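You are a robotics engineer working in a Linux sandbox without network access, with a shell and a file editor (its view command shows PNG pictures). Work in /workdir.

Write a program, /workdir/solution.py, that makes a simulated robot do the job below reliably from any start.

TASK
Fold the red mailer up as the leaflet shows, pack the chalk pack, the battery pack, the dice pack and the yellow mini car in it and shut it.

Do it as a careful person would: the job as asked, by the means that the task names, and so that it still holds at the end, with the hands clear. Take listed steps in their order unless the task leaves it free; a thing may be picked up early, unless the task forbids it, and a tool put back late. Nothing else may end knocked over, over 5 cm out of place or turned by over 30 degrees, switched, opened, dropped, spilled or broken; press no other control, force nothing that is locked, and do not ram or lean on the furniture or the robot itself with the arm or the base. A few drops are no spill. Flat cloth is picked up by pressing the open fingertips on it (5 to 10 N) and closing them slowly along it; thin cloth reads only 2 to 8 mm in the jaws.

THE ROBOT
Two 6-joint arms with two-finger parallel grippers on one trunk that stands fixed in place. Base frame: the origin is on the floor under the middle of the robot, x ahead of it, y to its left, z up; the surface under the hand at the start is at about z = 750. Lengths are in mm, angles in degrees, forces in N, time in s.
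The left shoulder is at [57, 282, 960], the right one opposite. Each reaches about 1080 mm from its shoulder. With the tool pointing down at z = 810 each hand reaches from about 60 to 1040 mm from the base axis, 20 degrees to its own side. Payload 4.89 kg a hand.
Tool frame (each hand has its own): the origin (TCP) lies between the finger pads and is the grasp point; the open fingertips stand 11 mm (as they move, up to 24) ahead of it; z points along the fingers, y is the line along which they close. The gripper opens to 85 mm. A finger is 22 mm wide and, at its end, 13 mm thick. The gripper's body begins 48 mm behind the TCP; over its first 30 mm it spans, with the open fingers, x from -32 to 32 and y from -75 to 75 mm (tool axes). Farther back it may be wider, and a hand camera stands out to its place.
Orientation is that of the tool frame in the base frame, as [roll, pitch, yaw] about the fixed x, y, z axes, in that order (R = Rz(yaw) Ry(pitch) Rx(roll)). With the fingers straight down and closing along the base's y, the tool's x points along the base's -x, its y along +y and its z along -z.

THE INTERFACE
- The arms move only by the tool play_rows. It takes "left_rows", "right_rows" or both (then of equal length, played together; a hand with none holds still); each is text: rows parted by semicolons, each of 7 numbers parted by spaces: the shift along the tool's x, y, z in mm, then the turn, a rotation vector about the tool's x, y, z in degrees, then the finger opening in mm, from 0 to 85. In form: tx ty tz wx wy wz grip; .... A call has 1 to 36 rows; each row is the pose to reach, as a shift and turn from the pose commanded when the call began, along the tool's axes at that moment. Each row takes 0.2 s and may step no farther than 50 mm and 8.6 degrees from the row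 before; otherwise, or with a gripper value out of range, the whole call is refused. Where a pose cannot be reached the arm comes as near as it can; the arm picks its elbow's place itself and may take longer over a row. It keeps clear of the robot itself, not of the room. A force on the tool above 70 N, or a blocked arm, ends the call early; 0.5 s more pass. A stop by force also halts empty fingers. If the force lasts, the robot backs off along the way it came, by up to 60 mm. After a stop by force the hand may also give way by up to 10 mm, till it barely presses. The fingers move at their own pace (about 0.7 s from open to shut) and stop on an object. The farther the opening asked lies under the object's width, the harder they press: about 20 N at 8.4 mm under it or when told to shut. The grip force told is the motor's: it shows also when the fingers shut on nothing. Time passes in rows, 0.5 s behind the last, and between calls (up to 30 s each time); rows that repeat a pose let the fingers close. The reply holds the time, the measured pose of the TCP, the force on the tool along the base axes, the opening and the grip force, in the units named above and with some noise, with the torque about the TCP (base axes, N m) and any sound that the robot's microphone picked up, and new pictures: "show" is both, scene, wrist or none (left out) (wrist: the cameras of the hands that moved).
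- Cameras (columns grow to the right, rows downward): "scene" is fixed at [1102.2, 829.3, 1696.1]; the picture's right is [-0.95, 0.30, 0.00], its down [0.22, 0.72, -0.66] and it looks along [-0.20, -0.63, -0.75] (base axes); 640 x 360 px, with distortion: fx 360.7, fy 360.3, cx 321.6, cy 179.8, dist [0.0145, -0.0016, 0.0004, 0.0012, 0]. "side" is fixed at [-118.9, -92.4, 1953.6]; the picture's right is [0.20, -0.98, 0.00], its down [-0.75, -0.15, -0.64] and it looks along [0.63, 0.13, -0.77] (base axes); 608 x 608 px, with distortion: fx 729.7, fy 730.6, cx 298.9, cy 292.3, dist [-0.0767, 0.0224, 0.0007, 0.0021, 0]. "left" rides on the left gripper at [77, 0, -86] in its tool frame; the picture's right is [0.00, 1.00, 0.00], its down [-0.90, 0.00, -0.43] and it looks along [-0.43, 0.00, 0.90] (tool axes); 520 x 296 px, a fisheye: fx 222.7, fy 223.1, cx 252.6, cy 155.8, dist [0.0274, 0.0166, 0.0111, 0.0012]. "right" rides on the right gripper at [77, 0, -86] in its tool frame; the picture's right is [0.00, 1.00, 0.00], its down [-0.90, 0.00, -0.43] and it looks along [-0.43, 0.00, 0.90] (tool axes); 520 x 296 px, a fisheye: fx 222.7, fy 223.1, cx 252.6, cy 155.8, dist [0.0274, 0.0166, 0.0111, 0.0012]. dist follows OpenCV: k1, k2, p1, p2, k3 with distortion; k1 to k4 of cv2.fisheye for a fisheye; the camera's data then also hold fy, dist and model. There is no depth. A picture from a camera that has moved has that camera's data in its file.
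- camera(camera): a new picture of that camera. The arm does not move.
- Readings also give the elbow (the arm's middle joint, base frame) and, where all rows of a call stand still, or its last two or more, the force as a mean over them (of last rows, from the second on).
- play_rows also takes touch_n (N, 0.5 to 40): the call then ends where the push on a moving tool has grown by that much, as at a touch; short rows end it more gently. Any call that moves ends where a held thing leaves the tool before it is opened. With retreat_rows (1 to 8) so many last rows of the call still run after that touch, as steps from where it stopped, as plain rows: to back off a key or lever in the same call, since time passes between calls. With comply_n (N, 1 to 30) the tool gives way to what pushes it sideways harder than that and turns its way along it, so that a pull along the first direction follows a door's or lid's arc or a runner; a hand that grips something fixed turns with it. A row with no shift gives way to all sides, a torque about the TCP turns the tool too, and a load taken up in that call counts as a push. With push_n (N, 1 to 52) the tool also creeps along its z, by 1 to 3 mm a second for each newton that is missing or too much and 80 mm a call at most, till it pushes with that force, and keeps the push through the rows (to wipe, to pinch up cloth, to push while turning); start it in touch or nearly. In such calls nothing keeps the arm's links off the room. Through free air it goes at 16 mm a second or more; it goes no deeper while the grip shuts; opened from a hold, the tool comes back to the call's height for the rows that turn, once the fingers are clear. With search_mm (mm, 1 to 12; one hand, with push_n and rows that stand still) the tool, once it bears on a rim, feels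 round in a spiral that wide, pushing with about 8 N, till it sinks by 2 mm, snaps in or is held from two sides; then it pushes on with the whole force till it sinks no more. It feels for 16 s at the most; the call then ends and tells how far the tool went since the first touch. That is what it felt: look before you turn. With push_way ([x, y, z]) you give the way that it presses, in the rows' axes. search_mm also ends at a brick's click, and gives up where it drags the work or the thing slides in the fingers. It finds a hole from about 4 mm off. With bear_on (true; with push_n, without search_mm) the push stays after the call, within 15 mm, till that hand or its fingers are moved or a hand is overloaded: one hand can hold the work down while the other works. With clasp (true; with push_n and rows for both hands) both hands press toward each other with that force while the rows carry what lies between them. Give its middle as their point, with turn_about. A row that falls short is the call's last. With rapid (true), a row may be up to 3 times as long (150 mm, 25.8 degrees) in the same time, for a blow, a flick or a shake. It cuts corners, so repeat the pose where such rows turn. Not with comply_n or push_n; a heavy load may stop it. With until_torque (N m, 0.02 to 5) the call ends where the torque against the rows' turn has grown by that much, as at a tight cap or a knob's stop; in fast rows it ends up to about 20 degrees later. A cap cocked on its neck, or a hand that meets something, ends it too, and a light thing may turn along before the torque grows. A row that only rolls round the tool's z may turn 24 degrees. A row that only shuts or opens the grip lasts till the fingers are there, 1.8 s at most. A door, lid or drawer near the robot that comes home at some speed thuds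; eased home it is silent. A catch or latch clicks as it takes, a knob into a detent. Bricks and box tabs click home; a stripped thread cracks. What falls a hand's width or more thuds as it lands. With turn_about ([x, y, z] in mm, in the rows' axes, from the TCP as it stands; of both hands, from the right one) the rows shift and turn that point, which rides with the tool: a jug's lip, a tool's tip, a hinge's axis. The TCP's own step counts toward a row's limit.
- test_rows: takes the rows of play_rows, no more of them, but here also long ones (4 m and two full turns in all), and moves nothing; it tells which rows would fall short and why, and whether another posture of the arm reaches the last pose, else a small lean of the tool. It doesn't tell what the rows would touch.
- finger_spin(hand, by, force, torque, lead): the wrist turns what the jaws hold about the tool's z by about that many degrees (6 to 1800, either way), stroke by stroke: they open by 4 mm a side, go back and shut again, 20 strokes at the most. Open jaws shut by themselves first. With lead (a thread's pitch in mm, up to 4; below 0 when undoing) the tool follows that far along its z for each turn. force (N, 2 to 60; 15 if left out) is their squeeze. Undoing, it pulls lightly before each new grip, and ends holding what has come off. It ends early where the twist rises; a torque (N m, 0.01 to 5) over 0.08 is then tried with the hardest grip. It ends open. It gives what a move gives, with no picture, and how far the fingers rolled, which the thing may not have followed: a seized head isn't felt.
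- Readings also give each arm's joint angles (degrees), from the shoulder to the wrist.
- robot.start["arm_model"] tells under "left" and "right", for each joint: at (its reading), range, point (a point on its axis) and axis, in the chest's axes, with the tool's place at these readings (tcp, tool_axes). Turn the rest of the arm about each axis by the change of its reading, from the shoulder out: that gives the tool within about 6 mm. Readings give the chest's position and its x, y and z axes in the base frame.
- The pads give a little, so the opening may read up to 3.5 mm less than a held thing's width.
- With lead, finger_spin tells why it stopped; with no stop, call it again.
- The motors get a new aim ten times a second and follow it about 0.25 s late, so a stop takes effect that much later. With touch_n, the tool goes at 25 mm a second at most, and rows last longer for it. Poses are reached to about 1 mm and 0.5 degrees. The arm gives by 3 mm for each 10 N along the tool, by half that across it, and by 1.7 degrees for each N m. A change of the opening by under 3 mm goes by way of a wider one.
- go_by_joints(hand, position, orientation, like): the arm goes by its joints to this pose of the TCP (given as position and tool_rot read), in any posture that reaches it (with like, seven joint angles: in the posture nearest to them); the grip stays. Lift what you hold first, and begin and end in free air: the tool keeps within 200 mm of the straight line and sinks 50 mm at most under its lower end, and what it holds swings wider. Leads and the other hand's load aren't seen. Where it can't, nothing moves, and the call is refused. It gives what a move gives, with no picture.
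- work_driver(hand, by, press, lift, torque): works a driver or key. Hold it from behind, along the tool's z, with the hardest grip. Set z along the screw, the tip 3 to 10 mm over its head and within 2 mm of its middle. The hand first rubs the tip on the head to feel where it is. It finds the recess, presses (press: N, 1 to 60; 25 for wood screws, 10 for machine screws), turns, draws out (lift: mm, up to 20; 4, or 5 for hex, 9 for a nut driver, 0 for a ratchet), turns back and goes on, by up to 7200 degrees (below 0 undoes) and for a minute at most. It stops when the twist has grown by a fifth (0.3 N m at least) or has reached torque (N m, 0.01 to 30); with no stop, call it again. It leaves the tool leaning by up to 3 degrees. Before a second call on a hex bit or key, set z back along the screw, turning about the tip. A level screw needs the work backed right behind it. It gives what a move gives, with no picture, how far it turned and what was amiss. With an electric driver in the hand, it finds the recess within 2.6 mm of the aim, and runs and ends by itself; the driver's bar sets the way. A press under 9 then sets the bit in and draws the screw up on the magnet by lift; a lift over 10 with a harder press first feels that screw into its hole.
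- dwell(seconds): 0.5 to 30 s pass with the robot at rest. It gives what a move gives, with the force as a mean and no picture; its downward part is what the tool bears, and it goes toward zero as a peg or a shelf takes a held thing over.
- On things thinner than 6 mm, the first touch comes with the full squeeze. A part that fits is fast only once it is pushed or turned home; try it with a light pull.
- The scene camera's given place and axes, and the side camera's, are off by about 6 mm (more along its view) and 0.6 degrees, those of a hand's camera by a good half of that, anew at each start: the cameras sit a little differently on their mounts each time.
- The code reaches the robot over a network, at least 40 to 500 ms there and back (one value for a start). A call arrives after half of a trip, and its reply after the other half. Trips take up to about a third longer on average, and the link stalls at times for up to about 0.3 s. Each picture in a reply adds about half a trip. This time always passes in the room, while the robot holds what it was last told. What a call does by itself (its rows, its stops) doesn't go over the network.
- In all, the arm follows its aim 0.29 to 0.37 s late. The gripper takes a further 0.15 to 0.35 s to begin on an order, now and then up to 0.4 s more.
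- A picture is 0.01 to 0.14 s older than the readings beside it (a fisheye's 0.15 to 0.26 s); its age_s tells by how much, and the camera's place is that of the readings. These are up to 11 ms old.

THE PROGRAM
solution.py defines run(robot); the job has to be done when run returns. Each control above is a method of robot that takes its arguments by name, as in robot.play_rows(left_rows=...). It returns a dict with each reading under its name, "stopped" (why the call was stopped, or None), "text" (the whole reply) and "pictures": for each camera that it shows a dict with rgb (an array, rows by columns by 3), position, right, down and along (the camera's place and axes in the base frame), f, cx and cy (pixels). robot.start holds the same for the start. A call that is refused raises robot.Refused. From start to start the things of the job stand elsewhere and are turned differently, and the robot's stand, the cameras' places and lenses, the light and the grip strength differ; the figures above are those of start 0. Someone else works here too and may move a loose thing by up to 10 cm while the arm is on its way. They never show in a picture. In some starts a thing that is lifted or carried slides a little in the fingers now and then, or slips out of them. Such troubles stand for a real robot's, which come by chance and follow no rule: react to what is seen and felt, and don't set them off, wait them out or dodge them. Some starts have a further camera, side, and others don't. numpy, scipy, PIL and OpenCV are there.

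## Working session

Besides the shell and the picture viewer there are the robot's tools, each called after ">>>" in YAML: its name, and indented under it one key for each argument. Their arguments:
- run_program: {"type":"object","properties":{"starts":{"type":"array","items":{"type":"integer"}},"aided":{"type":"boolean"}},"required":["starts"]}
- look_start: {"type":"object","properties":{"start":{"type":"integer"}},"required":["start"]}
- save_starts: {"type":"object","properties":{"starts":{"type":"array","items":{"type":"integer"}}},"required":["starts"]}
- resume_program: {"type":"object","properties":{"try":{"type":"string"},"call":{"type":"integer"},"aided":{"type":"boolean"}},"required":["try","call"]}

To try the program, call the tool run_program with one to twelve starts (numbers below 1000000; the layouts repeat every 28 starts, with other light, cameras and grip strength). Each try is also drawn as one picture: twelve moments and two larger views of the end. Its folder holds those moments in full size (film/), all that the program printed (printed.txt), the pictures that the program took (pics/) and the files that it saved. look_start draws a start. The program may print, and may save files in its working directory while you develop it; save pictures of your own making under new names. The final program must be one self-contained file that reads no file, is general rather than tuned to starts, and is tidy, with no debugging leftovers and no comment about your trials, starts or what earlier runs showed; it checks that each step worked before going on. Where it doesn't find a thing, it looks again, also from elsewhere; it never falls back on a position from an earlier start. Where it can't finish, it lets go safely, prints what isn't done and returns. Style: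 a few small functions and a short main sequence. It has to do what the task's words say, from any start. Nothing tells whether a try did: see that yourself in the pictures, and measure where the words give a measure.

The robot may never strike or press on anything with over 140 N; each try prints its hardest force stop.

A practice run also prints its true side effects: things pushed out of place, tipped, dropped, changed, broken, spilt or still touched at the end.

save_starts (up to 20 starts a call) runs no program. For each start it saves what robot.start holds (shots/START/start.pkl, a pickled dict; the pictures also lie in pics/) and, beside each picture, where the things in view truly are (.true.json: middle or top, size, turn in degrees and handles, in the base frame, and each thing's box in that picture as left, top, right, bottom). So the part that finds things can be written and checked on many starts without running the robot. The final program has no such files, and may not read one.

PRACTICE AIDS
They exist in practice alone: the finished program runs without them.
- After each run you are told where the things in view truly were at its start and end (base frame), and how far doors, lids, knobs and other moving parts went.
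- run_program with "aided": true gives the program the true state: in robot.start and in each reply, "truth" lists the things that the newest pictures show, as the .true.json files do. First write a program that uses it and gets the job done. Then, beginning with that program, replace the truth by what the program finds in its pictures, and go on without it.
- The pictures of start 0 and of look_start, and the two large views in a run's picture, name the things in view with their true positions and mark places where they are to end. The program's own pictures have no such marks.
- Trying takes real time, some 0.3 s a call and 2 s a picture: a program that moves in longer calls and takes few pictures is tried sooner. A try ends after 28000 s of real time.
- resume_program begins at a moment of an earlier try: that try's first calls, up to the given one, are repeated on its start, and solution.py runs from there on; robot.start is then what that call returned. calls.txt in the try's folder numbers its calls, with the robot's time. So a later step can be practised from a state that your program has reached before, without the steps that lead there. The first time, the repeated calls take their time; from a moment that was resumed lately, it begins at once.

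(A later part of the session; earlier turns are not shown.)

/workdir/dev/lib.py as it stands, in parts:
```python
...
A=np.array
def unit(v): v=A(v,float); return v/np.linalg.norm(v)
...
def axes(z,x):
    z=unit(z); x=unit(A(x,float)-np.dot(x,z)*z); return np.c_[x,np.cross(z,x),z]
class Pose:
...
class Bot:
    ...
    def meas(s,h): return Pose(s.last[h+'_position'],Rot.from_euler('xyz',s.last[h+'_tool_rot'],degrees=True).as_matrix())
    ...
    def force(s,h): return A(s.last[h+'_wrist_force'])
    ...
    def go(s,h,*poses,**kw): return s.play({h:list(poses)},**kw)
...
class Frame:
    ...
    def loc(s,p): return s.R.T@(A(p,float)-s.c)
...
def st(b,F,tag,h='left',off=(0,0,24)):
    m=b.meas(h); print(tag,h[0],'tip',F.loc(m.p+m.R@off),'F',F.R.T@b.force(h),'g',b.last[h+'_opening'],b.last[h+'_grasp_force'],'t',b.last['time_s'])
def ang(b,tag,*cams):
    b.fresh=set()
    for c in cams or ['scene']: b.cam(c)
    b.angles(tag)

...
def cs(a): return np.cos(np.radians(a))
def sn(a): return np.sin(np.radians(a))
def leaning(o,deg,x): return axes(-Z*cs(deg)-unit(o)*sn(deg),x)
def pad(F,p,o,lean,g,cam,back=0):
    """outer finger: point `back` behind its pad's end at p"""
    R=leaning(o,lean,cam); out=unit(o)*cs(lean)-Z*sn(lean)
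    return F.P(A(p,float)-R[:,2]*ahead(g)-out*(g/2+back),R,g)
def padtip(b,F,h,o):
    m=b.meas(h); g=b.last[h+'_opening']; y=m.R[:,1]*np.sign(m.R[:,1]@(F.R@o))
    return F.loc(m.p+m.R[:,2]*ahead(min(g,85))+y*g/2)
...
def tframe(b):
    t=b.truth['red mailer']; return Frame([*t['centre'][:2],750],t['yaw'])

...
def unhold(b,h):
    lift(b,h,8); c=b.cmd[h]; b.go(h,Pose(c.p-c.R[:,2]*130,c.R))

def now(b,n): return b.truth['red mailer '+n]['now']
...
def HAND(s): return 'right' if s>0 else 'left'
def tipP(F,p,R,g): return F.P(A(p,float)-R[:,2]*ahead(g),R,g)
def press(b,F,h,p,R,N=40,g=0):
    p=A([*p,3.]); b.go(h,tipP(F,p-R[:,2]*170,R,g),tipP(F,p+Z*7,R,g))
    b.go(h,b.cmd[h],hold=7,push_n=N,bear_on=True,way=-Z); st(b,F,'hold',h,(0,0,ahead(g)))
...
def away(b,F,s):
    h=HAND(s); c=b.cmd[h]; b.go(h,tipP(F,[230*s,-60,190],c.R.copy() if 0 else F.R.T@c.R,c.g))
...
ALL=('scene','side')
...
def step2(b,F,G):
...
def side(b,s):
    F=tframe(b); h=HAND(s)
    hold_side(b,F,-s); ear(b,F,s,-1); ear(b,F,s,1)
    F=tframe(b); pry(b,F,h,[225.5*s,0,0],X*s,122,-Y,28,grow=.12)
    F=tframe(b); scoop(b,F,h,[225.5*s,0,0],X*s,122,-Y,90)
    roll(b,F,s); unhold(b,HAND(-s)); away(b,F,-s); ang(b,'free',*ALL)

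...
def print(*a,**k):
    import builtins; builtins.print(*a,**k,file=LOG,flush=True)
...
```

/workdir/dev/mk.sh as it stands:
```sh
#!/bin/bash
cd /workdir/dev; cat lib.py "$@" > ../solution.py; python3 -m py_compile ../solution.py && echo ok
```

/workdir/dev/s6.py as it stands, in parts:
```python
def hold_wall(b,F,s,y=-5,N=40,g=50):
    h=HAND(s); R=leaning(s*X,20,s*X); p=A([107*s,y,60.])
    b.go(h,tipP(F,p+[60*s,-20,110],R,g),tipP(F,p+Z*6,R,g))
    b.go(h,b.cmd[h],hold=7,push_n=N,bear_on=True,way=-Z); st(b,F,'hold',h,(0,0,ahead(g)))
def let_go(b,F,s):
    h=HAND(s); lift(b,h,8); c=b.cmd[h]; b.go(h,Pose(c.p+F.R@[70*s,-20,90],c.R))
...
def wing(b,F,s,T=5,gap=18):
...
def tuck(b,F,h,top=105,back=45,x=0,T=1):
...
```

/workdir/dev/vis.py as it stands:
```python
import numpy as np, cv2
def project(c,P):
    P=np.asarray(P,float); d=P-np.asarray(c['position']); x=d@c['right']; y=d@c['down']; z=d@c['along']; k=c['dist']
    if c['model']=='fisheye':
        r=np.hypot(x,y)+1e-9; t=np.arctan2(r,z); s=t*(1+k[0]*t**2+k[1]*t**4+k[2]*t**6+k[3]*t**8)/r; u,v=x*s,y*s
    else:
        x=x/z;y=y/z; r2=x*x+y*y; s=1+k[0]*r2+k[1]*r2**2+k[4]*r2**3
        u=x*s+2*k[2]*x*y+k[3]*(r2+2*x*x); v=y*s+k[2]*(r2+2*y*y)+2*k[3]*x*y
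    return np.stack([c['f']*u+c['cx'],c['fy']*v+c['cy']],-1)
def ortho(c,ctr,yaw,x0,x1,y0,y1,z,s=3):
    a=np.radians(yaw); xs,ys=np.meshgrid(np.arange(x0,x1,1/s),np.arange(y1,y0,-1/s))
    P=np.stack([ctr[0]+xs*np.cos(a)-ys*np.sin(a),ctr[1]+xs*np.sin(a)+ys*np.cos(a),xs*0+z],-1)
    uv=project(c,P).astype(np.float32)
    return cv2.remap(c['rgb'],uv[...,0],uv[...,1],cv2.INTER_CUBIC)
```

>>> resume_program:
  try: "033_start47"
  call: 161
  aided: true

```text
start 47: the program crashed; ended at 377 s after 5 calls; force stops 1, the hardest at 99 N; side effects: mailer right side is still touched; picture: runs/034_start47/film.png
truly, at the start (base frame, mm): red mailer middle [685.0, 70.0, 751.0], turned -166.0 degrees; chalk pack middle [514.0, -242.0, 767.0], turned 52.0 degrees; red mailer inside top [686.0, 66.0, 753.0], turned -166.0 degrees; battery pack middle [456.0, -202.0, 767.0], turned 58.0 degrees; dice pack middle [399.0, -162.0, 768.0], turned 64.0 degrees; yellow mini car middle [571.0, -282.0, 769.0], turned 49.0 degrees; red mailer right front ear middle [544.0, 123.0, 751.0], turned to -0.0 degrees (shut 90.0, open 0.0); red mailer right outer wall middle [556.0, 39.0, 751.0], turned to -0.0 degrees (shut 90.0, open 0.0); red mailer right wall top middle [524.0, 31.0, 751.0], turned to 0.0 degrees (shut 90.0, open 0.0); red mailer right inner wall middle [493.0, 23.0, 751.0], turned to 0.0 degrees (shut 90.0, open 0.0); red mailer front wall middle [665.0, 154.0, 751.0], turned to 0.0 degrees (shut 90.0, open 0.0); goods board middle [485.0, -222.0, 754.0], turned 55.0 degrees; red mailer tuck flap middle [745.0, -174.0, 751.0], turned to -0.0 degrees (shut 90.0, open 0.0); red mailer right back ear middle [584.0, -42.0, 751.0], turned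 to 0.0 degrees (shut 90.0, open 0.0); red mailer right lid wing middle [615.0, -123.0, 751.0], turned to 0.0 degrees (shut 90.0, open 0.0); red mailer back wall middle [706.0, -14.0, 751.0], turned to -0.0 degrees (shut 90.0, open 0.0)
truly, at the end (base frame, mm): red mailer middle [651.0, 129.0, 751.0], turned -90.0 degrees; chalk pack middle [514.0, -242.0, 767.0], turned 52.0 degrees; red mailer inside top [655.0, 129.0, 753.0], turned -90.0 degrees; battery pack middle [456.0, -202.0, 767.0], turned 58.0 degrees; dice pack middle [399.0, -162.0, 768.0], turned 64.0 degrees; yellow mini car middle [571.0, -282.0, 769.0], turned 49.0 degrees; red mailer right outer wall middle [651.0, -4.0, 751.0], turned to -0.0 degrees (shut 90.0, open 0.0); red mailer right wall top middle [651.0, -37.0, 752.0], turned to 0.1 degrees (shut 90.0, open 0.0); red mailer right front ear middle [568.0, 3.0, 762.0], turned to 0.0 degrees (shut 90.0, open 0.0); red mailer right inner wall middle [651.0, -70.0, 752.0], turned to 0.1 degrees (shut 90.0, open 0.0); red mailer right back ear middle [736.0, 4.0, 752.0], turned to 0.1 degrees (shut 90.0, open 0.0); red mailer left back ear middle [735.0, 254.0, 752.0], turned to 0.3 degrees (shut 90.0, open 0.0); red mailer left lid wing middle [822.0, 243.0, 752.0], turned to 0.1 degrees (shut 90.0, open 0.0); red mailer front wall middle [567.0, 128.0, 762.0], turned to 21.4 degrees (shut 90.0, open 0.0); red mailer back wall middle [737.0, 129.0, 752.0], turned to -0.0 degrees (shut 90.0, open 0.0); red mailer left wall top middle [650.0, 245.0, 813.0], turned to 8.2 degrees (shut 90.0, open 0.0)
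truly, parts that move: red mailer right front ear turns from 90 (shut) to 0 (open) degrees: -0 at the start, -0 to -0 on the way, 0 at the end; red mailer right outer wall turns from 90 (shut) to 0 (open) degrees: -0 at the start, -0 to 0.2 on the way, -0 at the end; red mailer right wall top turns from 90 (shut) to 0 (open) degrees: 0 at the start, 0 to 0.1 on the way, 0.1 at the end; red mailer right inner wall turns from 90 (shut) to 0 (open) degrees: 0 at the start, 0 to 0.1 on the way, 0.1 at the end; red mailer front wall turns from 90 (shut) to 0 (open) degrees: 0 at the start, 0 to 92.3 on the way, 21.4 at the end; red mailer tuck flap turns from 90 (shut) to 0 (open) degrees: -0 at the start, -0 to -0 on the way, -0 at the end; red mailer right back ear turns from 90 (shut) to 0 (open) degrees: 0 at the start, 0 to 0.1 on the way, 0.1 at the end; red mailer right lid wing turns from 90 (shut) to 0 (open) degrees: 0 at the start, 0 to 0 on the way, 0 at the end
Traceback (most recent call last):
  File "solution.py", line 350, in run
    hold_wall(b,F,1); wing(b,F,-1); let_go(b,F,1); ang(b,'free',*ALL); F=tframe(b)
                      ~~~~^^^^^^^^
  File "solution.py", line 330, in wing
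    b.go(h,P(110,-10,38,110),P(70,-30),P(32,-28))
    ~~~~^^^^^^^^^^^^^^^^^^^^^^^^^^^^^^^^^^^^^^^^^
  File "solution.py", line 68, in go
    def go(s,h,*poses,**kw): return s.play({h:list(poses)},**kw)
                                    ~~~~~~^^^^^^^^^^^^^^^^^^^^^^
  File "solution.py", line 63, in play
    if 'touch_n' not in kw: raise RuntimeError(rep['stopped'])
                            ^^^^^^^^^^^^^^^^^^^^^^^^^^^^^^^^^^
RuntimeError: stopped in row 9 (left hand): the force on the tool passed its limit at 99 N (the readings are from after the stop); the commanded pose is now the measured one
```

```bash
cd /workdir/dev
cat >> lib.py <<'E'

def pry(b,F,h,edge,o,r,cam,top,grow=0):
    edge=A(edge,float); o=unit(o); ow=F.R@o
    P=lambda p: pad(F,p,o,2.5,85,cam)
    b.go(h,P(edge+8*o+Z*70),P(edge+8*o+Z*15))
    for k in range(4):
        b.go(h,P(edge+8*o+Z*12),P(edge+7*o+Z*4.5))
        b.go(h,b.cmd[h],hold=5,push_n=4,way=-Z); c=b.cmd[h]
        b.go(h,*[Pose(c.p-ow*k,c.R) for k in range(2,20,2)],touch_n=7); c=b.cmd[h]; e=padtip(b,F,h,o)
        at=lambda a,d: Pose(c.p+Z*(2+r*sn(a))-ow*(d+r*(1-cs(a))),c.R)
        comp=4; s=''
        for i in range(3):
            b.go(h,Pose(c.p-ow*comp,c.R),hold=1); f=b.force(h)@ow; s+=' %.1f'%f
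            if f>9.5: break
            comp+=np.clip((11.5-f)/2.5,1,3)
        b.go(h,Pose(c.p-ow*comp+Z,c.R),*[at(a,comp+grow*a) for a in np.linspace(100/r,top,2+int(top/6))]); f=b.force(h)@ow
        print('edge %.1f z %.1f comp %.1f'%((e-edge)@o,e[2],comp),s,'lift %.1f'%f)
        b.go(h,*[at(a,comp+grow*a) for a in np.arange(top,top*.4,-8)],at(top*.4,-15),at(top*.4,-25),P(edge+15*o+Z*(r*sn(top*.5)+25)))
        if f>2.2: break
    ang(b,'nipped')
E
cat > e18.py <<'E'
def run(robot):
    b=Bot(robot); F=Frame([685,70,750],-166)
    step2(b,F,Frame([640,130,750],-85)); side(b,1); side(b,-1); F=tframe(b); print('call',b.n)
    hold_wall(b,F,1); wing(b,F,-1); let_go(b,F,1); ang(b,'free',*ALL); F=tframe(b)
    hold_wall(b,F,-1); wing(b,F,1); tuck(b,F,'right'); let_go(b,F,-1); ang(b,'free',*ALL)
E
./mk.sh s6.py e18.py
```

```text
ok
```

>>> run_program:
  starts: [19,47]
  aided: true

```text
start 19: the program ran to its end; ended at 412 s after 225 calls; force stops 0; side effects: none; picture: runs/035_start19/film.png
truly, at the start (base frame, mm): red mailer middle [685.0, 70.0, 751.0], turned -166.0 degrees; chalk pack middle [514.0, -242.0, 767.0], turned 52.0 degrees; red mailer inside top [686.0, 66.0, 753.0], turned -166.0 degrees; battery pack middle [456.0, -202.0, 767.0], turned 58.0 degrees; dice pack middle [399.0, -161.0, 768.0], turned 64.0 degrees; yellow mini car middle [571.0, -282.0, 769.0], turned 49.0 degrees; goods board middle [485.0, -222.0, 754.0], turned 55.0 degrees; red mailer right front ear middle [544.0, 123.0, 751.0], turned to -0.0 degrees (shut 90.0, open 0.0); red mailer right outer wall middle [556.0, 39.0, 751.0], turned to -0.0 degrees (shut 90.0, open 0.0); red mailer right wall top middle [524.0, 31.0, 751.0], turned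 to 0.0 degrees (shut 90.0, open 0.0); red mailer right inner wall middle [493.0, 24.0, 751.0], turned to 0.0 degrees (shut 90.0, open 0.0); red mailer right lid wing middle [615.0, -123.0, 751.0], turned to 0.0 degrees (shut 90.0, open 0.0); red mailer front wall middle [665.0, 154.0, 751.0], turned to 0.0 degrees (shut 90.0, open 0.0); red mailer right back ear middle [584.0, -41.0, 751.0], turned to 0.0 degrees (shut 90.0, open 0.0); red mailer back wall middle [706.0, -13.0, 751.0], turned to -0.0 degrees (shut 90.0, open 0.0); red mailer tuck flap middle [745.0, -174.0, 751.0], turned to -0.0 degrees (shut 90.0, open 0.0)
truly, at the end (base frame, mm): red mailer middle [657.0, 123.0, 751.0], turned -84.0 degrees; chalk pack middle [514.0, -242.0, 767.0], turned 52.0 degrees; red mailer inside top [661.0, 124.0, 753.0], turned -84.0 degrees; battery pack middle [456.0, -202.0, 767.0], turned 58.0 degrees; dice pack middle [399.0, -161.0, 768.0], turned 64.0 degrees; yellow mini car middle [571.0, -282.0, 769.0], turned 49.0 degrees; red mailer tuck flap middle [702.0, 128.0, 946.0], turned to -0.8 degrees (shut 90.0, open 0.0); red mailer left lid wing middle [678.0, 229.0, 865.0], turned to 59.9 degrees (shut 90.0, open 0.0); red mailer left wall top middle [646.0, 223.0, 810.0], turned to 90.6 degrees (shut 90.0, open 0.0); red mailer left front ear middle [613.0, 219.0, 781.0], turned to 89.7 degrees (shut 90.0, open 0.0); red mailer left outer wall middle [646.0, 226.0, 781.0], turned to 89.5 degrees (shut 90.0, open 0.0); red mailer left inner wall middle [646.0, 219.0, 781.0], turned to 88.7 degrees (shut 90.0, open 0.0); red mailer lid middle [708.0, 129.0, 865.0], turned to 3.1 degrees (shut 90.0, open 0.0); red mailer right lid wing middle [703.0, 21.0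, 865.0], turned to 48.5 degrees (shut 90.0, open 0.0); red mailer front wall middle [599.0, 117.0, 781.0], turned to 86.5 degrees (shut 90.0, open 0.0); red mailer back wall middle [712.0, 129.0, 781.0], turned to 91.3 degrees (shut 90.0, open 0.0)
truly, parts that move: red mailer right front ear turns from 90 (shut) to 0 (open) degrees: -0 at the start, -59.5 to 149 on the way, 89.5 at the end; red mailer right outer wall turns from 90 (shut) to 0 (open) degrees: -0 at the start, -0 to 90.4 on the way, 89.5 at the end; red mailer right wall top turns from 90 (shut) to 0 (open) degrees: 0 at the start, -0.1 to 97.7 on the way, 89.6 at the end; red mailer right inner wall turns from 90 (shut) to 0 (open) degrees: 0 at the start, 0 to 109.2 on the way, 89.7 at the end; red mailer right lid wing turns from 90 (shut) to 0 (open) degrees: 0 at the start, -12.6 to 86.8 on the way, 48.5 at the end; red mailer front wall turns from 90 (shut) to 0 (open) degrees: 0 at the start, 0 to 155.1 on the way, 86.5 at the end; red mailer right back ear turns from 90 (shut) to 0 (open) degrees: 0 at the start, -70.4 to 148 on the way, 89.5 at the end; red mailer back wall turns from 90 (shut) to 0 (open) degrees: -0 at the start, -0 to 158.5 on the way, 91.3 at the end

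start 47: the program ran to its end; ended at 450 s after 215 calls; force stops 0; side effects: none; picture: runs/035_start47/film.png
truly, at the start (base frame, mm): red mailer middle [685.0, 70.0, 751.0], turned -166.0 degrees; chalk pack middle [514.0, -242.0, 767.0], turned 52.0 degrees; red mailer inside top [686.0, 66.0, 753.0], turned -166.0 degrees; battery pack middle [456.0, -202.0, 767.0], turned 58.0 degrees; dice pack middle [399.0, -162.0, 768.0], turned 64.0 degrees; yellow mini car middle [571.0, -282.0, 769.0], turned 49.0 degrees; red mailer right front ear middle [544.0, 123.0, 751.0], turned to -0.0 degrees (shut 90.0, open 0.0); red mailer right outer wall middle [556.0, 39.0, 751.0], turned to -0.0 degrees (shut 90.0, open 0.0); red mailer right wall top middle [524.0, 31.0, 751.0], turned to 0.0 degrees (shut 90.0, open 0.0); red mailer right inner wall middle [493.0, 23.0, 751.0], turned to 0.0 degrees (shut 90.0, open 0.0); red mailer front wall middle [665.0, 154.0, 751.0], turned to 0.0 degrees (shut 90.0, open 0.0); goods board middle [485.0, -222.0, 754.0], turned 55.0 degrees; red mailer tuck flap middle [745.0, -174.0, 751.0], turned to -0.0 degrees (shut 90.0, open 0.0); red mailer right back ear middle [584.0, -42.0, 751.0], turned to 0.0 degrees (shut 90.0, open 0.0); red mailer right lid wing middle [615.0, -123.0, 751.0], turned to 0.0 degrees (shut 90.0, open 0.0); red mailer back wall middle [706.0, -14.0, 751.0], turned to -0.0 degrees (shut 90.0, open 0.0)
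truly, at the end (base frame, mm): red mailer middle [701.0, 126.0, 751.0], turned -91.0 degrees; chalk pack middle [514.0, -242.0, 767.0], turned 52.0 degrees; red mailer inside top [705.0, 126.0, 753.0], turned -91.0 degrees; battery pack middle [456.0, -202.0, 767.0], turned 58.0 degrees; dice pack middle [399.0, -162.0, 768.0], turned 64.0 degrees; yellow mini car middle [571.0, -282.0, 769.0], turned 49.0 degrees; red mailer tuck flap middle [751.0, 125.0, 940.0], turned to 41.9 degrees (shut 90.0, open 0.0); red mailer left front ear middle [670.0, 226.0, 781.0], turned to 89.5 degrees (shut 90.0, open 0.0); red mailer left wall top middle [703.0, 226.0, 810.0], turned to 91.5 degrees (shut 90.0, open 0.0); red mailer left outer wall middle [703.0, 229.0, 781.0], turned to 89.5 degrees (shut 90.0, open 0.0); red mailer left inner wall middle [703.0, 222.0, 781.0], turned to 87.8 degrees (shut 90.0, open 0.0); red mailer lid middle [764.0, 125.0, 865.0], turned to 0.0 degrees (shut 90.0, open 0.0); red mailer left lid wing middle [748.0, 230.0, 867.0], turned to 54.1 degrees (shut 90.0, open 0.0); red mailer right lid wing middle [746.0, 19.0, 867.0], turned to 49.6 degrees (shut 90.0, open 0.0); red mailer front wall middle [643.0, 127.0, 781.0], turned to 86.4 degrees (shut 90.0, open 0.0); red mailer right wall top middle [699.0, 26.0, 811.0], turned to 88.3 degrees (shut 90.0, open 0.0)
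truly, parts that move: red mailer right front ear turns from 90 (shut) to 0 (open) degrees: -0 at the start, -61.4 to 151.7 on the way, 89.5 at the end; red mailer right outer wall turns from 90 (shut) to 0 (open) degrees: -0 at the start, -0 to 90.5 on the way, 89.5 at the end; red mailer right wall top turns from 90 (shut) to 0 (open) degrees: 0 at the start, 0 to 98.2 on the way, 88.3 at the end; red mailer right inner wall turns from 90 (shut) to 0 (open) degrees: 0 at the start, 0 to 109.7 on the way, 91 at the end; red mailer front wall turns from 90 (shut) to 0 (open) degrees: 0 at the start, 0 to 155.7 on the way, 86.4 at the end; red mailer tuck flap turns from 90 (shut) to 0 (open) degrees: -0 at the start, -0.2 to 90.5 on the way, 41.9 at the end; red mailer right back ear turns from 90 (shut) to 0 (open) degrees: 0 at the start, -73.3 to 149.1 on the way, 89.5 at the end; red mailer right lid wing turns from 90 (shut) to 0 (open) degrees: 0 at the start, -10.3 to 87.9 on the way, 49.6 at the end
```

```bash
cd /workdir/runs; for d in 035_start19 035_start47; do grep -E "^edge" $d/log.txt; sed -n '/^call/,$p' $d/log.txt; done; ls 035_start47/pics | tail -32 | tr '\n' ' '
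```

```text
edge 0.0 z 0.2 comp 5.1  8.7 12.1 lift 0.6
edge 5.0 z -0.2 comp 9.6  3.5 4.9 13.1 lift 8.2
edge 3.5 z -0.0 comp 5.5  7.7 11.9 lift 7.4
edge 0.9 z 0.0 comp 4.0  12.4 lift 4.0
edge 0.7 z -3.2 comp 4.0  9.7 lift 3.2
call 118
hold r tip [109.5  -6.5  56.3] F [ 2.5 -4.8 40.1] g 56.8 11.8 t 339.3
w1 l tip [-113.1   75.3  110. ] F [-1.4  1.2  0.3] g 38.6 0.1 t 345.4
w1 lbe=90 llw=20 low=90 lwt=92 rbe=90 rfe=90 riw=89 rlw=-1 row=90 rwt=90 645.0 132.0 754.0 -84.0 2
w2 l tip [-63.3  71.2 113.1] F [-8.6  2.5  2.3] g 42.9 1.2 t 348.6
w2 lbe=90 llw=70 lwt=92 l=12 rbe=91 rfe=91 riw=89 rlw=-13 row=90 rwt=90 647.0 132.0 755.0 -85.0 2
w3 l tip [-64.2  73.6 111.7] F [-5.4  0.9  2.2] g 22.0 1.6 t 351.0
w3 lbe=90 llw=103 lwt=92 l=5 rbe=91 rfe=91 riw=89 rlw=-5 row=90 rwt=90 647.0 132.0 752.0 -85.0 1
w4 bw=87 fw=86 llw=60 l=2 rbe=90 rfe=90 riw=89 rlw=-1 row=90 rwt=90 644.0 133.0 752.0 -83.0 0
   (left)
free llw=60 low=90 lwt=92 rbe=90 rfe=90 riw=89 rlw=-1 row=90 rwt=90 tf=-1 644.0 133.0 751.0 -83.0 0
hold l tip [-107.7   -6.7   53.8] F [-3.2 -4.4 39.1] g 57.2 13.5 t 370.2
w1 r tip [113.6  55.1 114.8] F [2.6 2.5 1.1] g 39.2 0.0 t 376.4
w1 lfe=90 liw=88 llw=63 low=90 lwt=92 rbe=90 rfe=90 riw=90 rlw=21 row=90 rwt=90 643.0 125.0 757.0 -83.0 3
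   (left)
w2 r tip [ 62.5  52.5 115.1] F [4.5 0.6 1.7] g 50.4 1.8 t 380.7
w2 lfe=90 liw=89 llw=81 low=90 lwt=91 rbe=90 rfe=90 riw=90 rlw=86 row=90 rwt=90 654.0 124.0 777.0 -80.0 13
w3 r tip [ 62.8  55.  115.2] F [2.9 1.  0.8] g 49.7 1.6 t 382.4
w3 lfe=90 liw=89 llw=80 low=90 lwt=91 rbe=90 riw=90 rlw=87 row=90 rwt=90 656.0 123.0 777.0 -79.0 13
w4 bw=91 fw=86 lfe=90 liw=89 llw=72 low=90 lwt=91 l=21 rlw=49 row=90 rwt=90 658.0 123.0 765.0 -83.0 7
t0 r tip [ -0.8   7.  182.2] F [ 0.6 -1.1 -1.2] g 0.0 15.4 t 399.0
t1 r tip [ -0.1 114.3 148. ] F [0.  0.4 0.8] g 0.0 14.7 t 402.9
t1 bw=91 fw=86 lfe=90 liw=89 llw=60 low=90 lwt=91 l=5 rlw=49 tf=-0 663.0 124.0 773.0 -84.0 22
t2 r tip [  1.1 105.8 169.6] F [ 0.1 -0.4 -0.3] g 0.0 15.0 t 407.0
t3 bw=91 fw=86 lfe=90 liw=89 llw=60 low=90 lwt=91 l=3 rlw=48 tf=-1 657.0 123.0 751.0 -84.0 0
free bw=91 fw=86 lfe=90 liw=89 llw=60 low=90 lwt=91 l=3 rlw=48 tf=-1 657.0 123.0 751.0 -84.0 0
edge -0.1 z -0.0 comp 4.0  12.6 lift 9.6
edge 3.9 z -0.3 comp 4.0  10.8 lift 7.6
edge 0.5 z 0.1 comp 4.0  12.1 lift 2.9
edge 1.0 z -3.1 comp 4.0  12.8 lift 3.7
call 108
hold r tip [109.4  -3.9  56.9] F [ 1.8 -4.7 40.2] g 53.4 12.4 t 362.9
w1 l tip [-114.2   77.   109.3] F [-2.9  2.6 -0.2] g 38.4 0.1 t 370.1
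w1 lbe=90 llw=20 low=90 lwt=92 rbe=90 rfe=90 riw=92 rlw=1 row=90 rwt=87 644.0 130.0 754.0 -82.0 2
w2 l tip [-65.3  72.9 112.3] F [-7.4  3.4  1.7] g 41.9 0.8 t 373.6
w2 lbe=90 llw=62 lwt=92 l=11 rbe=91 rfe=91 riw=92 rlw=-10 row=90 rwt=87 645.0 129.0 757.0 -82.0 3
w3 l tip [-65.1  74.4 111.8] F [-4.2  1.1  1.6] g 21.4 1.4 t 376.9
w3 lbe=90 llw=97 lwt=92 l=4 rbe=91 rfe=91 riw=92 rlw=-2 row=90 rwt=87 645.0 130.0 754.0 -82.0 1
w4 bw=87 fw=86 llw=57 l=2 rbe=90 rfe=90 riw=92 rlw=-1 row=90 rwt=87 tf=-0 643.0 131.0 752.0 -81.0 0
   (left)
free llw=57 low=90 lwt=92 rbe=90 rfe=90 riw=92 rlw=-1 row=90 rwt=87 tf=-0 642.0 131.0 751.0 -81.0 0
hold l tip [-108.3   -7.1   15.4] F [0.1 0.6 0.1] g 49.8 0.1 t 401.9
w1 r tip [115.8  56.5 115.9] F [8.7 3.2 3.2] g 38.3 0.1 t 407.8
w1 lfe=90 liw=88 llw=57 low=90 lwt=92 l=6 rbe=90 rlw=9 row=90 rwt=87 625.0 120.0 755.0 -88.0 2
w2 r tip [ 63.4  51.9 116.1] F [7.7 2.7 3.3] g 45.0 0.3 t 412.0
w2 lfe=90 liw=88 llw=80 low=90 lwt=92 l=3 rbe=90 riw=92 rlw=85 row=90 rwt=87 629.0 124.0 768.0 -86.0 9
w3 r tip [ 63.6  53.8 116.9] F [6.3 1.7 2.7] g 33.8 5.2 t 414.6
w3 lfe=90 liw=88 llw=81 low=90 lwt=92 l=4 rbe=90 riw=92 rlw=88 row=90 rwt=87 634.0 125.0 768.0 -84.0 9
w4 bw=87 fw=86 llw=57 low=90 lwt=92 l=2 riw=92 rlw=51 row=90 rwt=87 tf=-0 619.0 117.0 751.0 -91.0 0
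t0 r tip [ -1.2  60.1 189.6] F [-0.6 -0.3  0.9] g 2.8 19.2 t 431.9
t1 r tip [  0.  116.8 149.5] F [-0.2  1.3  2.9] g 2.8 18.9 t 436.0
t1 bw=87 fw=86 llw=54 low=90 lwt=92 l=13 riw=91 rlw=50 rwt=88 tf=90 642.0 107.0 787.0 -81.0 40
t2 r tip [  0.5 109.4 170. ] F [ 0.2 -0.3  0.2] g 2.8 19.4 t 441.1
t3 bw=87 fw=86 lfe=90 liw=88 llw=54 low=90 lwt=92 l=0 rlw=50 tf=42 701.0 126.0 751.0 -91.0 0
   (left)
free fw=86 lfe=90 liw=88 llw=54 low=90 lwt=92 l=0 rlw=50 rwt=88 tf=42 701.0 126.0 751.0 -91.0 0
207_scene.json 207_scene.png 208_side.json 208_side.png 210_scene.json 210_scene.png 211_side.json 211_side.png 213_scene.json 213_scene.png 214_side.json 214_side.png 218_right.json 218_right.png 219_scene.json 219_scene.png 220_side.json 220_side.png 224_scene.json 224_scene.png 225_side.json 225_side.png 230_right.json 230_right.png 231_scene.json 231_scene.png 232_side.json 232_side.png 236_scene.json 236_scene.png 237_side.json 237_side.png 
```

```bash
cd /workdir/dev; cat > sheet.py <<'E'
import sys,glob,json,os,numpy as np,cv2
from vis import project
# sheet.py run x y z halfwidth_mm out files...
run=sys.argv[1]; P=np.array([float(v) for v in sys.argv[2].split(',')]); W=float(sys.argv[3]); S=int(os.environ.get('S',380)); C=int(os.environ.get('C',4))
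ims=[]
for pat in sys.argv[4:]:
    for f in sorted(glob.glob(f'/workdir/runs/{run}/pics/{pat}*.png')):
        im=cv2.imread(f); jf=f[:-4]+'.json'
        c=json.load(open(jf)); 
        if 'f' not in c: c['f']=c['fx']
        c.setdefault('model','pinhole')
        if 'left' in f[-12:] or 'right' in f[-12:]: t=cv2.resize(im,(S,int(S*im.shape[0]/im.shape[1]))); t=np.pad(t,((0,S-t.shape[0]),(0,0),(0,0)))
        else:
            u=project(c,P); r=W*c['f']/np.linalg.norm(P-np.array(c['position'])); k=S/(2*r)
            t=cv2.warpAffine(im,np.array([[k,0,S/2-k*u[0]],[0,k,S/2-k*u[1]]]),(S,S),flags=cv2.INTER_CUBIC)
        t=np.clip(255*(t/255.)**.7,0,255).astype(np.uint8)
        cv2.putText(t,os.path.basename(f)[:-4],(4,16),0,.5,(0,255,255),1); ims.append(t)
while len(ims)%C: ims.append(ims[0]*0)
cv2.imwrite('/workdir/pics/s.png',np.vstack([np.hstack(ims[i:i+C]) for i in range(0,len(ims),C)]))
E
ls ../runs/035_start19/pics | grep png | tail -36 | tr '\n' ' '; cat ../runs/035_start19/pics/$(ls ../runs/035_start19/pics | tail -2 | head -1) | head -c 600
```

```text
160_scene.png 161_side.png 169_scene.png 173_scene.png 175_scene.png 179_scene.png 180_side.png 190_scene.png 191_side.png 196_scene.png 197_side.png 199_scene.png 200_side.png 202_scene.png 203_side.png 207_left.png 208_scene.png 209_side.png 213_scene.png 214_side.png 219_scene.png 220_side.png 223_scene.png 224_side.png 226_scene.png 227_side.png 231_right.png 232_scene.png 233_side.png 237_scene.png 238_side.png 243_right.png 244_scene.png 245_side.png 248_scene.png 249_side.png {"position": [1304.2, 1635.0, 1597.6], "right": [-0.9525, 0.3046, 0.0], "down": [0.1234, 0.3857, -0.9143], "along": [-0.2785, -0.8709, -0.405], "f": 773.1, "cx": 298.9, "cy": 292.3, "fy": 774.0, "dist": [-0.0767, 0.0224, 0.0007, 0.0021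, 0], "model": "radial", "age_s": 0.094}
```

```bash
cd /workdir/dev; python3 sheet.py 035_start19 680,150,850 190 196 197 199 200 202 203 207 209
```

```text
(no output)
```

View /workdir/pics/s.png

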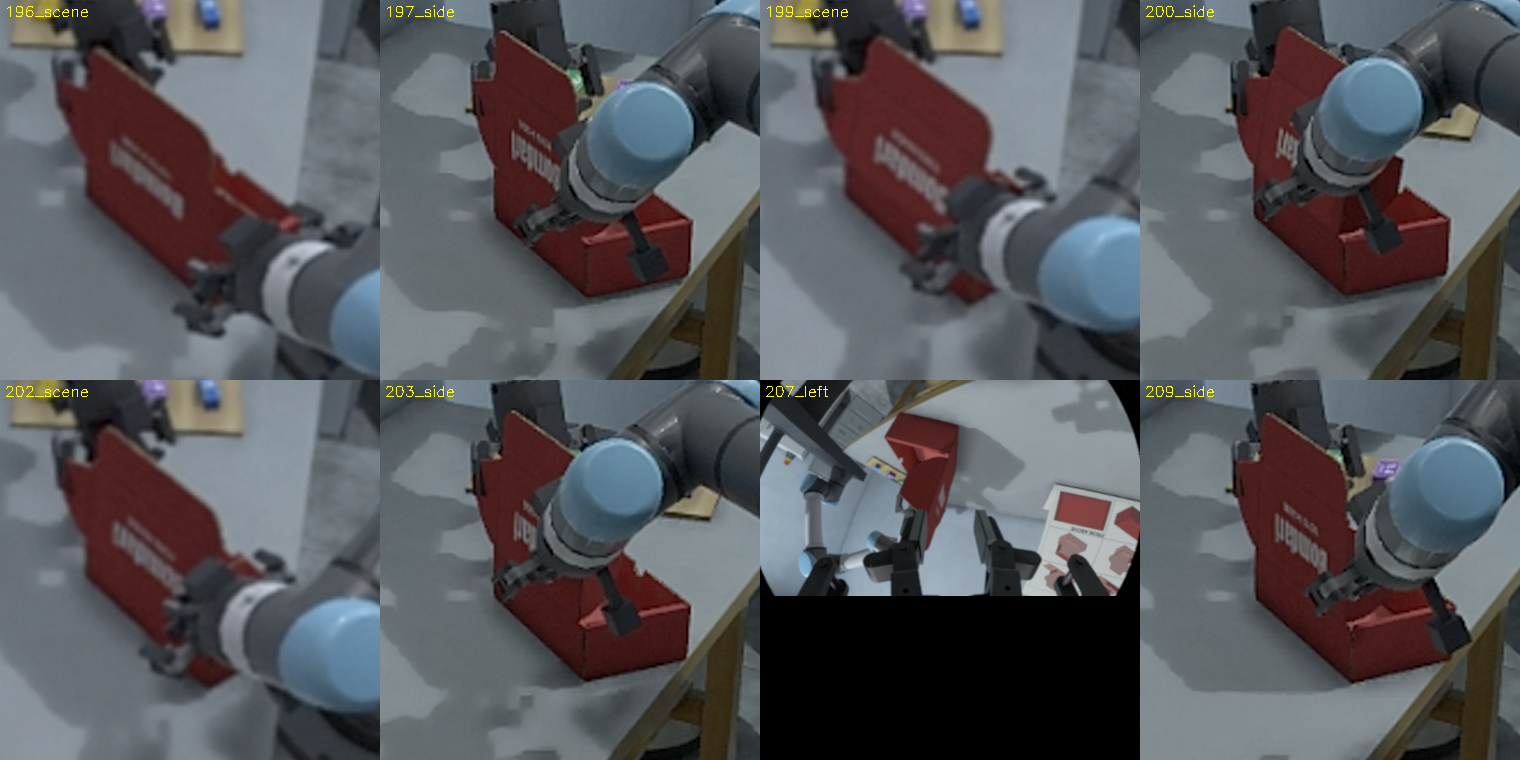

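```bash
cd /workdir/dev
cat > s6.py <<'E'
def lidframe(bw,lam):
    return A([0,56.6+58.5*cs(bw),1.35+58.5*sn(bw)]),A([0,sn(lam),cs(lam)]),A([0,-cs(lam),sn(lam)])
def lidnow(b): return now(b,'back wall'),90-now(b,'back wall')-now(b,'lid')
def hold_lid(b,F,s,lam=3):
    h=HAND(s); bw,l0=lidnow(b)
    def P(l,v,g):
        O,u,n=lidframe(bw,l); return tipP(F,O+u*v-s*X*10,axes(-u,s*X),g)
    b.go(h,P(l0,215,40),P(l0,175,40),P(l0,102,40)); b.go(h,P(l0,102,0),hold=3); st(b,F,'pinch',h)
    b.go(h,*[P(l,102,0) for l in np.linspace(l0,lam,5)]); st(b,F,'upright',h)
    b.go(h,b.cmd[h],hold=6,push_n=10,bear_on=True); st(b,F,'hold',h); ang(b,'held',*ALL)
    return bw,lam
def let_lid(b,F,s):
    h=HAND(s); m=b.meas(h); b.go(h,Pose(m.p,m.R,50),hold=3); b.go(h,Pose(m.p+Z*100,m.R,50),Pose(m.p+Z*100+F.R@[170*s,0,0],m.R,50))
def wing(b,F,s,lid,T=5,gap=19):
    h=HAND(s); O,u,n=lidframe(*lid); R=axes(-s*X*sn(50)-u*cs(50),s*X)
    P=lambda a,m,g=36,v=55: tipP(F,O+s*X*(91.8+a)+n*(m-g/2)+u*v,R,g)
    b.go(h,P(120,-25,36,120),P(70,-28),P(34,-26))
    b.go(h,P(34,-12),P(35,0),P(33,12),P(25,24),mm=8); st(b,F,'w1',h); ang(b,'w1',*ALL)
    b.go(h,P(13,28),P(0,28),P(-15,28),P(-30,28),mm=8); st(b,F,'w2',h); ang(b,'w2',*ALL)
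    b.go(h,P(-30,gap-2,gap),hold=3); st(b,F,'w3',h); ang(b,'w3',*ALL)
    b.r.dwell(seconds=T)
    b.go(h,P(-30,28),P(-15,28),P(0,28),P(20,28),P(40,28),mm=8); b.go(h,P(120,28,36,120)); ang(b,'w4',h,*ALL)
def tuck(b,F,h,top=110,back=45,x=0,T=1):
    bw,l0=lidnow(b)
    def P(t,lam,r=14,g=0):
        O,u,n=lidframe(bw,lam); d=u*cs(t)+n*sn(t); m=n*cs(t)-u*sn(t)
        return tipP(F,O+u*109.4+d*r+X*x,axes(-d,X if h=='right' else -X),g)
    b.go(h,P(0,l0,110,36),P(0,l0,60,36),P(0,l0,20,36)); b.go(h,P(0,l0,20),hold=3); st(b,F,'t0',h)
    K=np.linspace(0,1,16)
    b.go(h,*[P(top*k,l0+(back-l0)*min(1,1.5*k),20) for k in K]); st(b,F,'t1',h); ang(b,'t1',*ALL)
    b.r.dwell(seconds=T)
    b.go(h,*[P(top-45*k,back-15*k,20) for k in K[::2]]); st(b,F,'t2',h)
    b.go(h,P(top-45,back-15,20,30),hold=3); b.go(h,P(top-45,back-15,110,30)); ang(b,'t3',h,*ALL)
GOODS=(('chalk pack',33,17,-48.5,-48.5),('battery pack',31,17,2,-18.5),('dice pack',20,19,25,8),('yellow mini car',29,21,50,50))
def pack(b,F,h):
    for name,w,ht,x0,x1 in GOODS:
        t=b.truth[name]; G=Frame([*t['centre'][:2],759],t['yaw']); print(name,t['size'],t['yaw'])
        ax=X if t['size'][0]>t['size'][1] else Y
        if (G.R@ax)@(F.R@-Y)<0: ax=-ax
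        R=axes(-Z,ax); P=lambda z,g: tipP(G,[0,0,z],R,g)
        b.go(h,P(240,w+22),P(50,w+22),P(6,w+22)); b.go(h,Pose(P(6,w).p,P(6,w).R,0),hold=4); st(b,G,'got',h)
        R=axes(-Z,-Y); Q=lambda x,z,g=0: Pose(tipP(F,[x,2,z+6+2.7],R,w).p,F.R@R,g)
        c=b.cmd[h]; b.go(h,Pose(c.p+Z*200,c.R),Q(x0,200),Q(x0,70)); b.go(h,Q(x0,30),Q(x0,1.5),mm=15); st(b,F,'down',h)
        b.go(h,Q(x1,1.5),Q(x1,.3),mm=6); st(b,F,'slid',h)
        b.go(h,Q(x1,.3,w+4),hold=3); b.go(h,Q(x1,60,w+4),Q(x1,200,w+4))
    ang(b,'packed',h,*ALL)
    for name,*_ in GOODS: t=b.truth[name]; print(name,F.loc(t['centre']),t['yaw']-F.yaw)
def hold_wall(b,F,s,y=-5,N=45,g=36,L=48):
    h=HAND(s); R=leaning(s*X,L,-Y); out=s*X*cs(L)-Z*sn(L)
    P=lambda x,z: tipP(F,A([s*x,y,z])+out*g/2,R,g)
    b.go(h,P(170,150),P(100.5,90),P(100.5,65))
    b.go(h,b.cmd[h],hold=8,push_n=N,bear_on=True,way=-Z); print('wall',padtip(b,F,h,-s*X),F.R.T@b.force(h),b.last[h+'_opening']); ang(b,'wall',*ALL)
def shut(b,F,s):
    h=HAND(-s); bw,l0=lidnow(b)
    def P(phi,a,t=None,L=14,g=85):
        O,u,n=lidframe(bw,90-phi); R=leaning(-Y,L,-s*X); c=-Y*cs(L)-Z*sn(L); C=O+u*109.4+s*X*40-n*1.35; p=C-u*a
        p=p+c*min(0,(C-p)@c)
        if t:
            k=phi+L; r=min(52,a*sn(k)/max(.01,sn(t-k))); g=(C+(u*cs(t)+n*sn(t))*r-p)@c+2
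        return tipP(F,p+c*g/2,R,g)
    p=P(90-l0+10,10,L=0); b.go(h,Pose(p.p+Z*90,p.R,85),p)
    b.go(h,*[P(f,np.interp(f,[45,90],[48,10]),L=np.interp(f,[45,90],[14,0])) for f in np.linspace(90-l0,55,12)]); st(b,F,'c1',h); ang(b,'c1',*ALL)
    b.go(h,P(50,46),P(45,48),P(40,48)); st(b,F,'c2',h); ang(b,'c2',*ALL)
    b.go(h,P(38,48,80),P(37,48,87),P(35,48,95),P(33,48,101),P(32,48,105),hold=2); st(b,F,'c3',h); ang(b,'c3',*ALL)
    b.go(h,*[P(f,48,105) for f in (30,28,26,24,22,20)],P(18,48,102)); st(b,F,'c4',h); ang(b,'c4',*ALL)
    b.go(h,*[P(18,48,g=g) for g in (55,65,75,85)],*[P(f,np.interp(f,[0,18],[30,48])) for f in (15,12,9,6,3,1,0)]); st(b,F,'c5',h); ang(b,'c5',*ALL)
    b.go(h,b.cmd[h],hold=6,push_n=8,way=-Z); st(b,F,'c6',h); ang(b,'c6',*ALL)
    b.r.dwell(seconds=10); c=b.meas(h); b.go(h,Pose(c.p+Z*15,c.R),mm=3); b.go(h,Pose(c.p+Z*150,c.R)); ang(b,'c7',*ALL)
E
cat > e18.py <<'E'
def run(robot):
    b=Bot(robot); F=Frame([685,70,750],-166)
    step2(b,F,Frame([640,130,750],-85)); side(b,1); side(b,-1); print('call',b.n)
    for s in (-1,1):
        F=tframe(b); lid=hold_lid(b,F,-s); wing(b,F,s,lid); let_lid(b,F,-s); ang(b,'free',*ALL)
    F=tframe(b); press(b,F,'left',(-50,-15),leaning(-X,10,-Y)); tuck(b,F,'right',x=35); unhold(b,'left'); away(b,F,-1); ang(b,'free',*ALL)
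    F=tframe(b); pack(b,F,'right'); away(b,F,1)
    F=tframe(b); hold_wall(b,F,-1); shut(b,F,-1); unhold(b,'left'); b.r.dwell(seconds=10); ang(b,'end',*ALL)
E
./mk.sh s6.py e18.py
```

```text
ok
```

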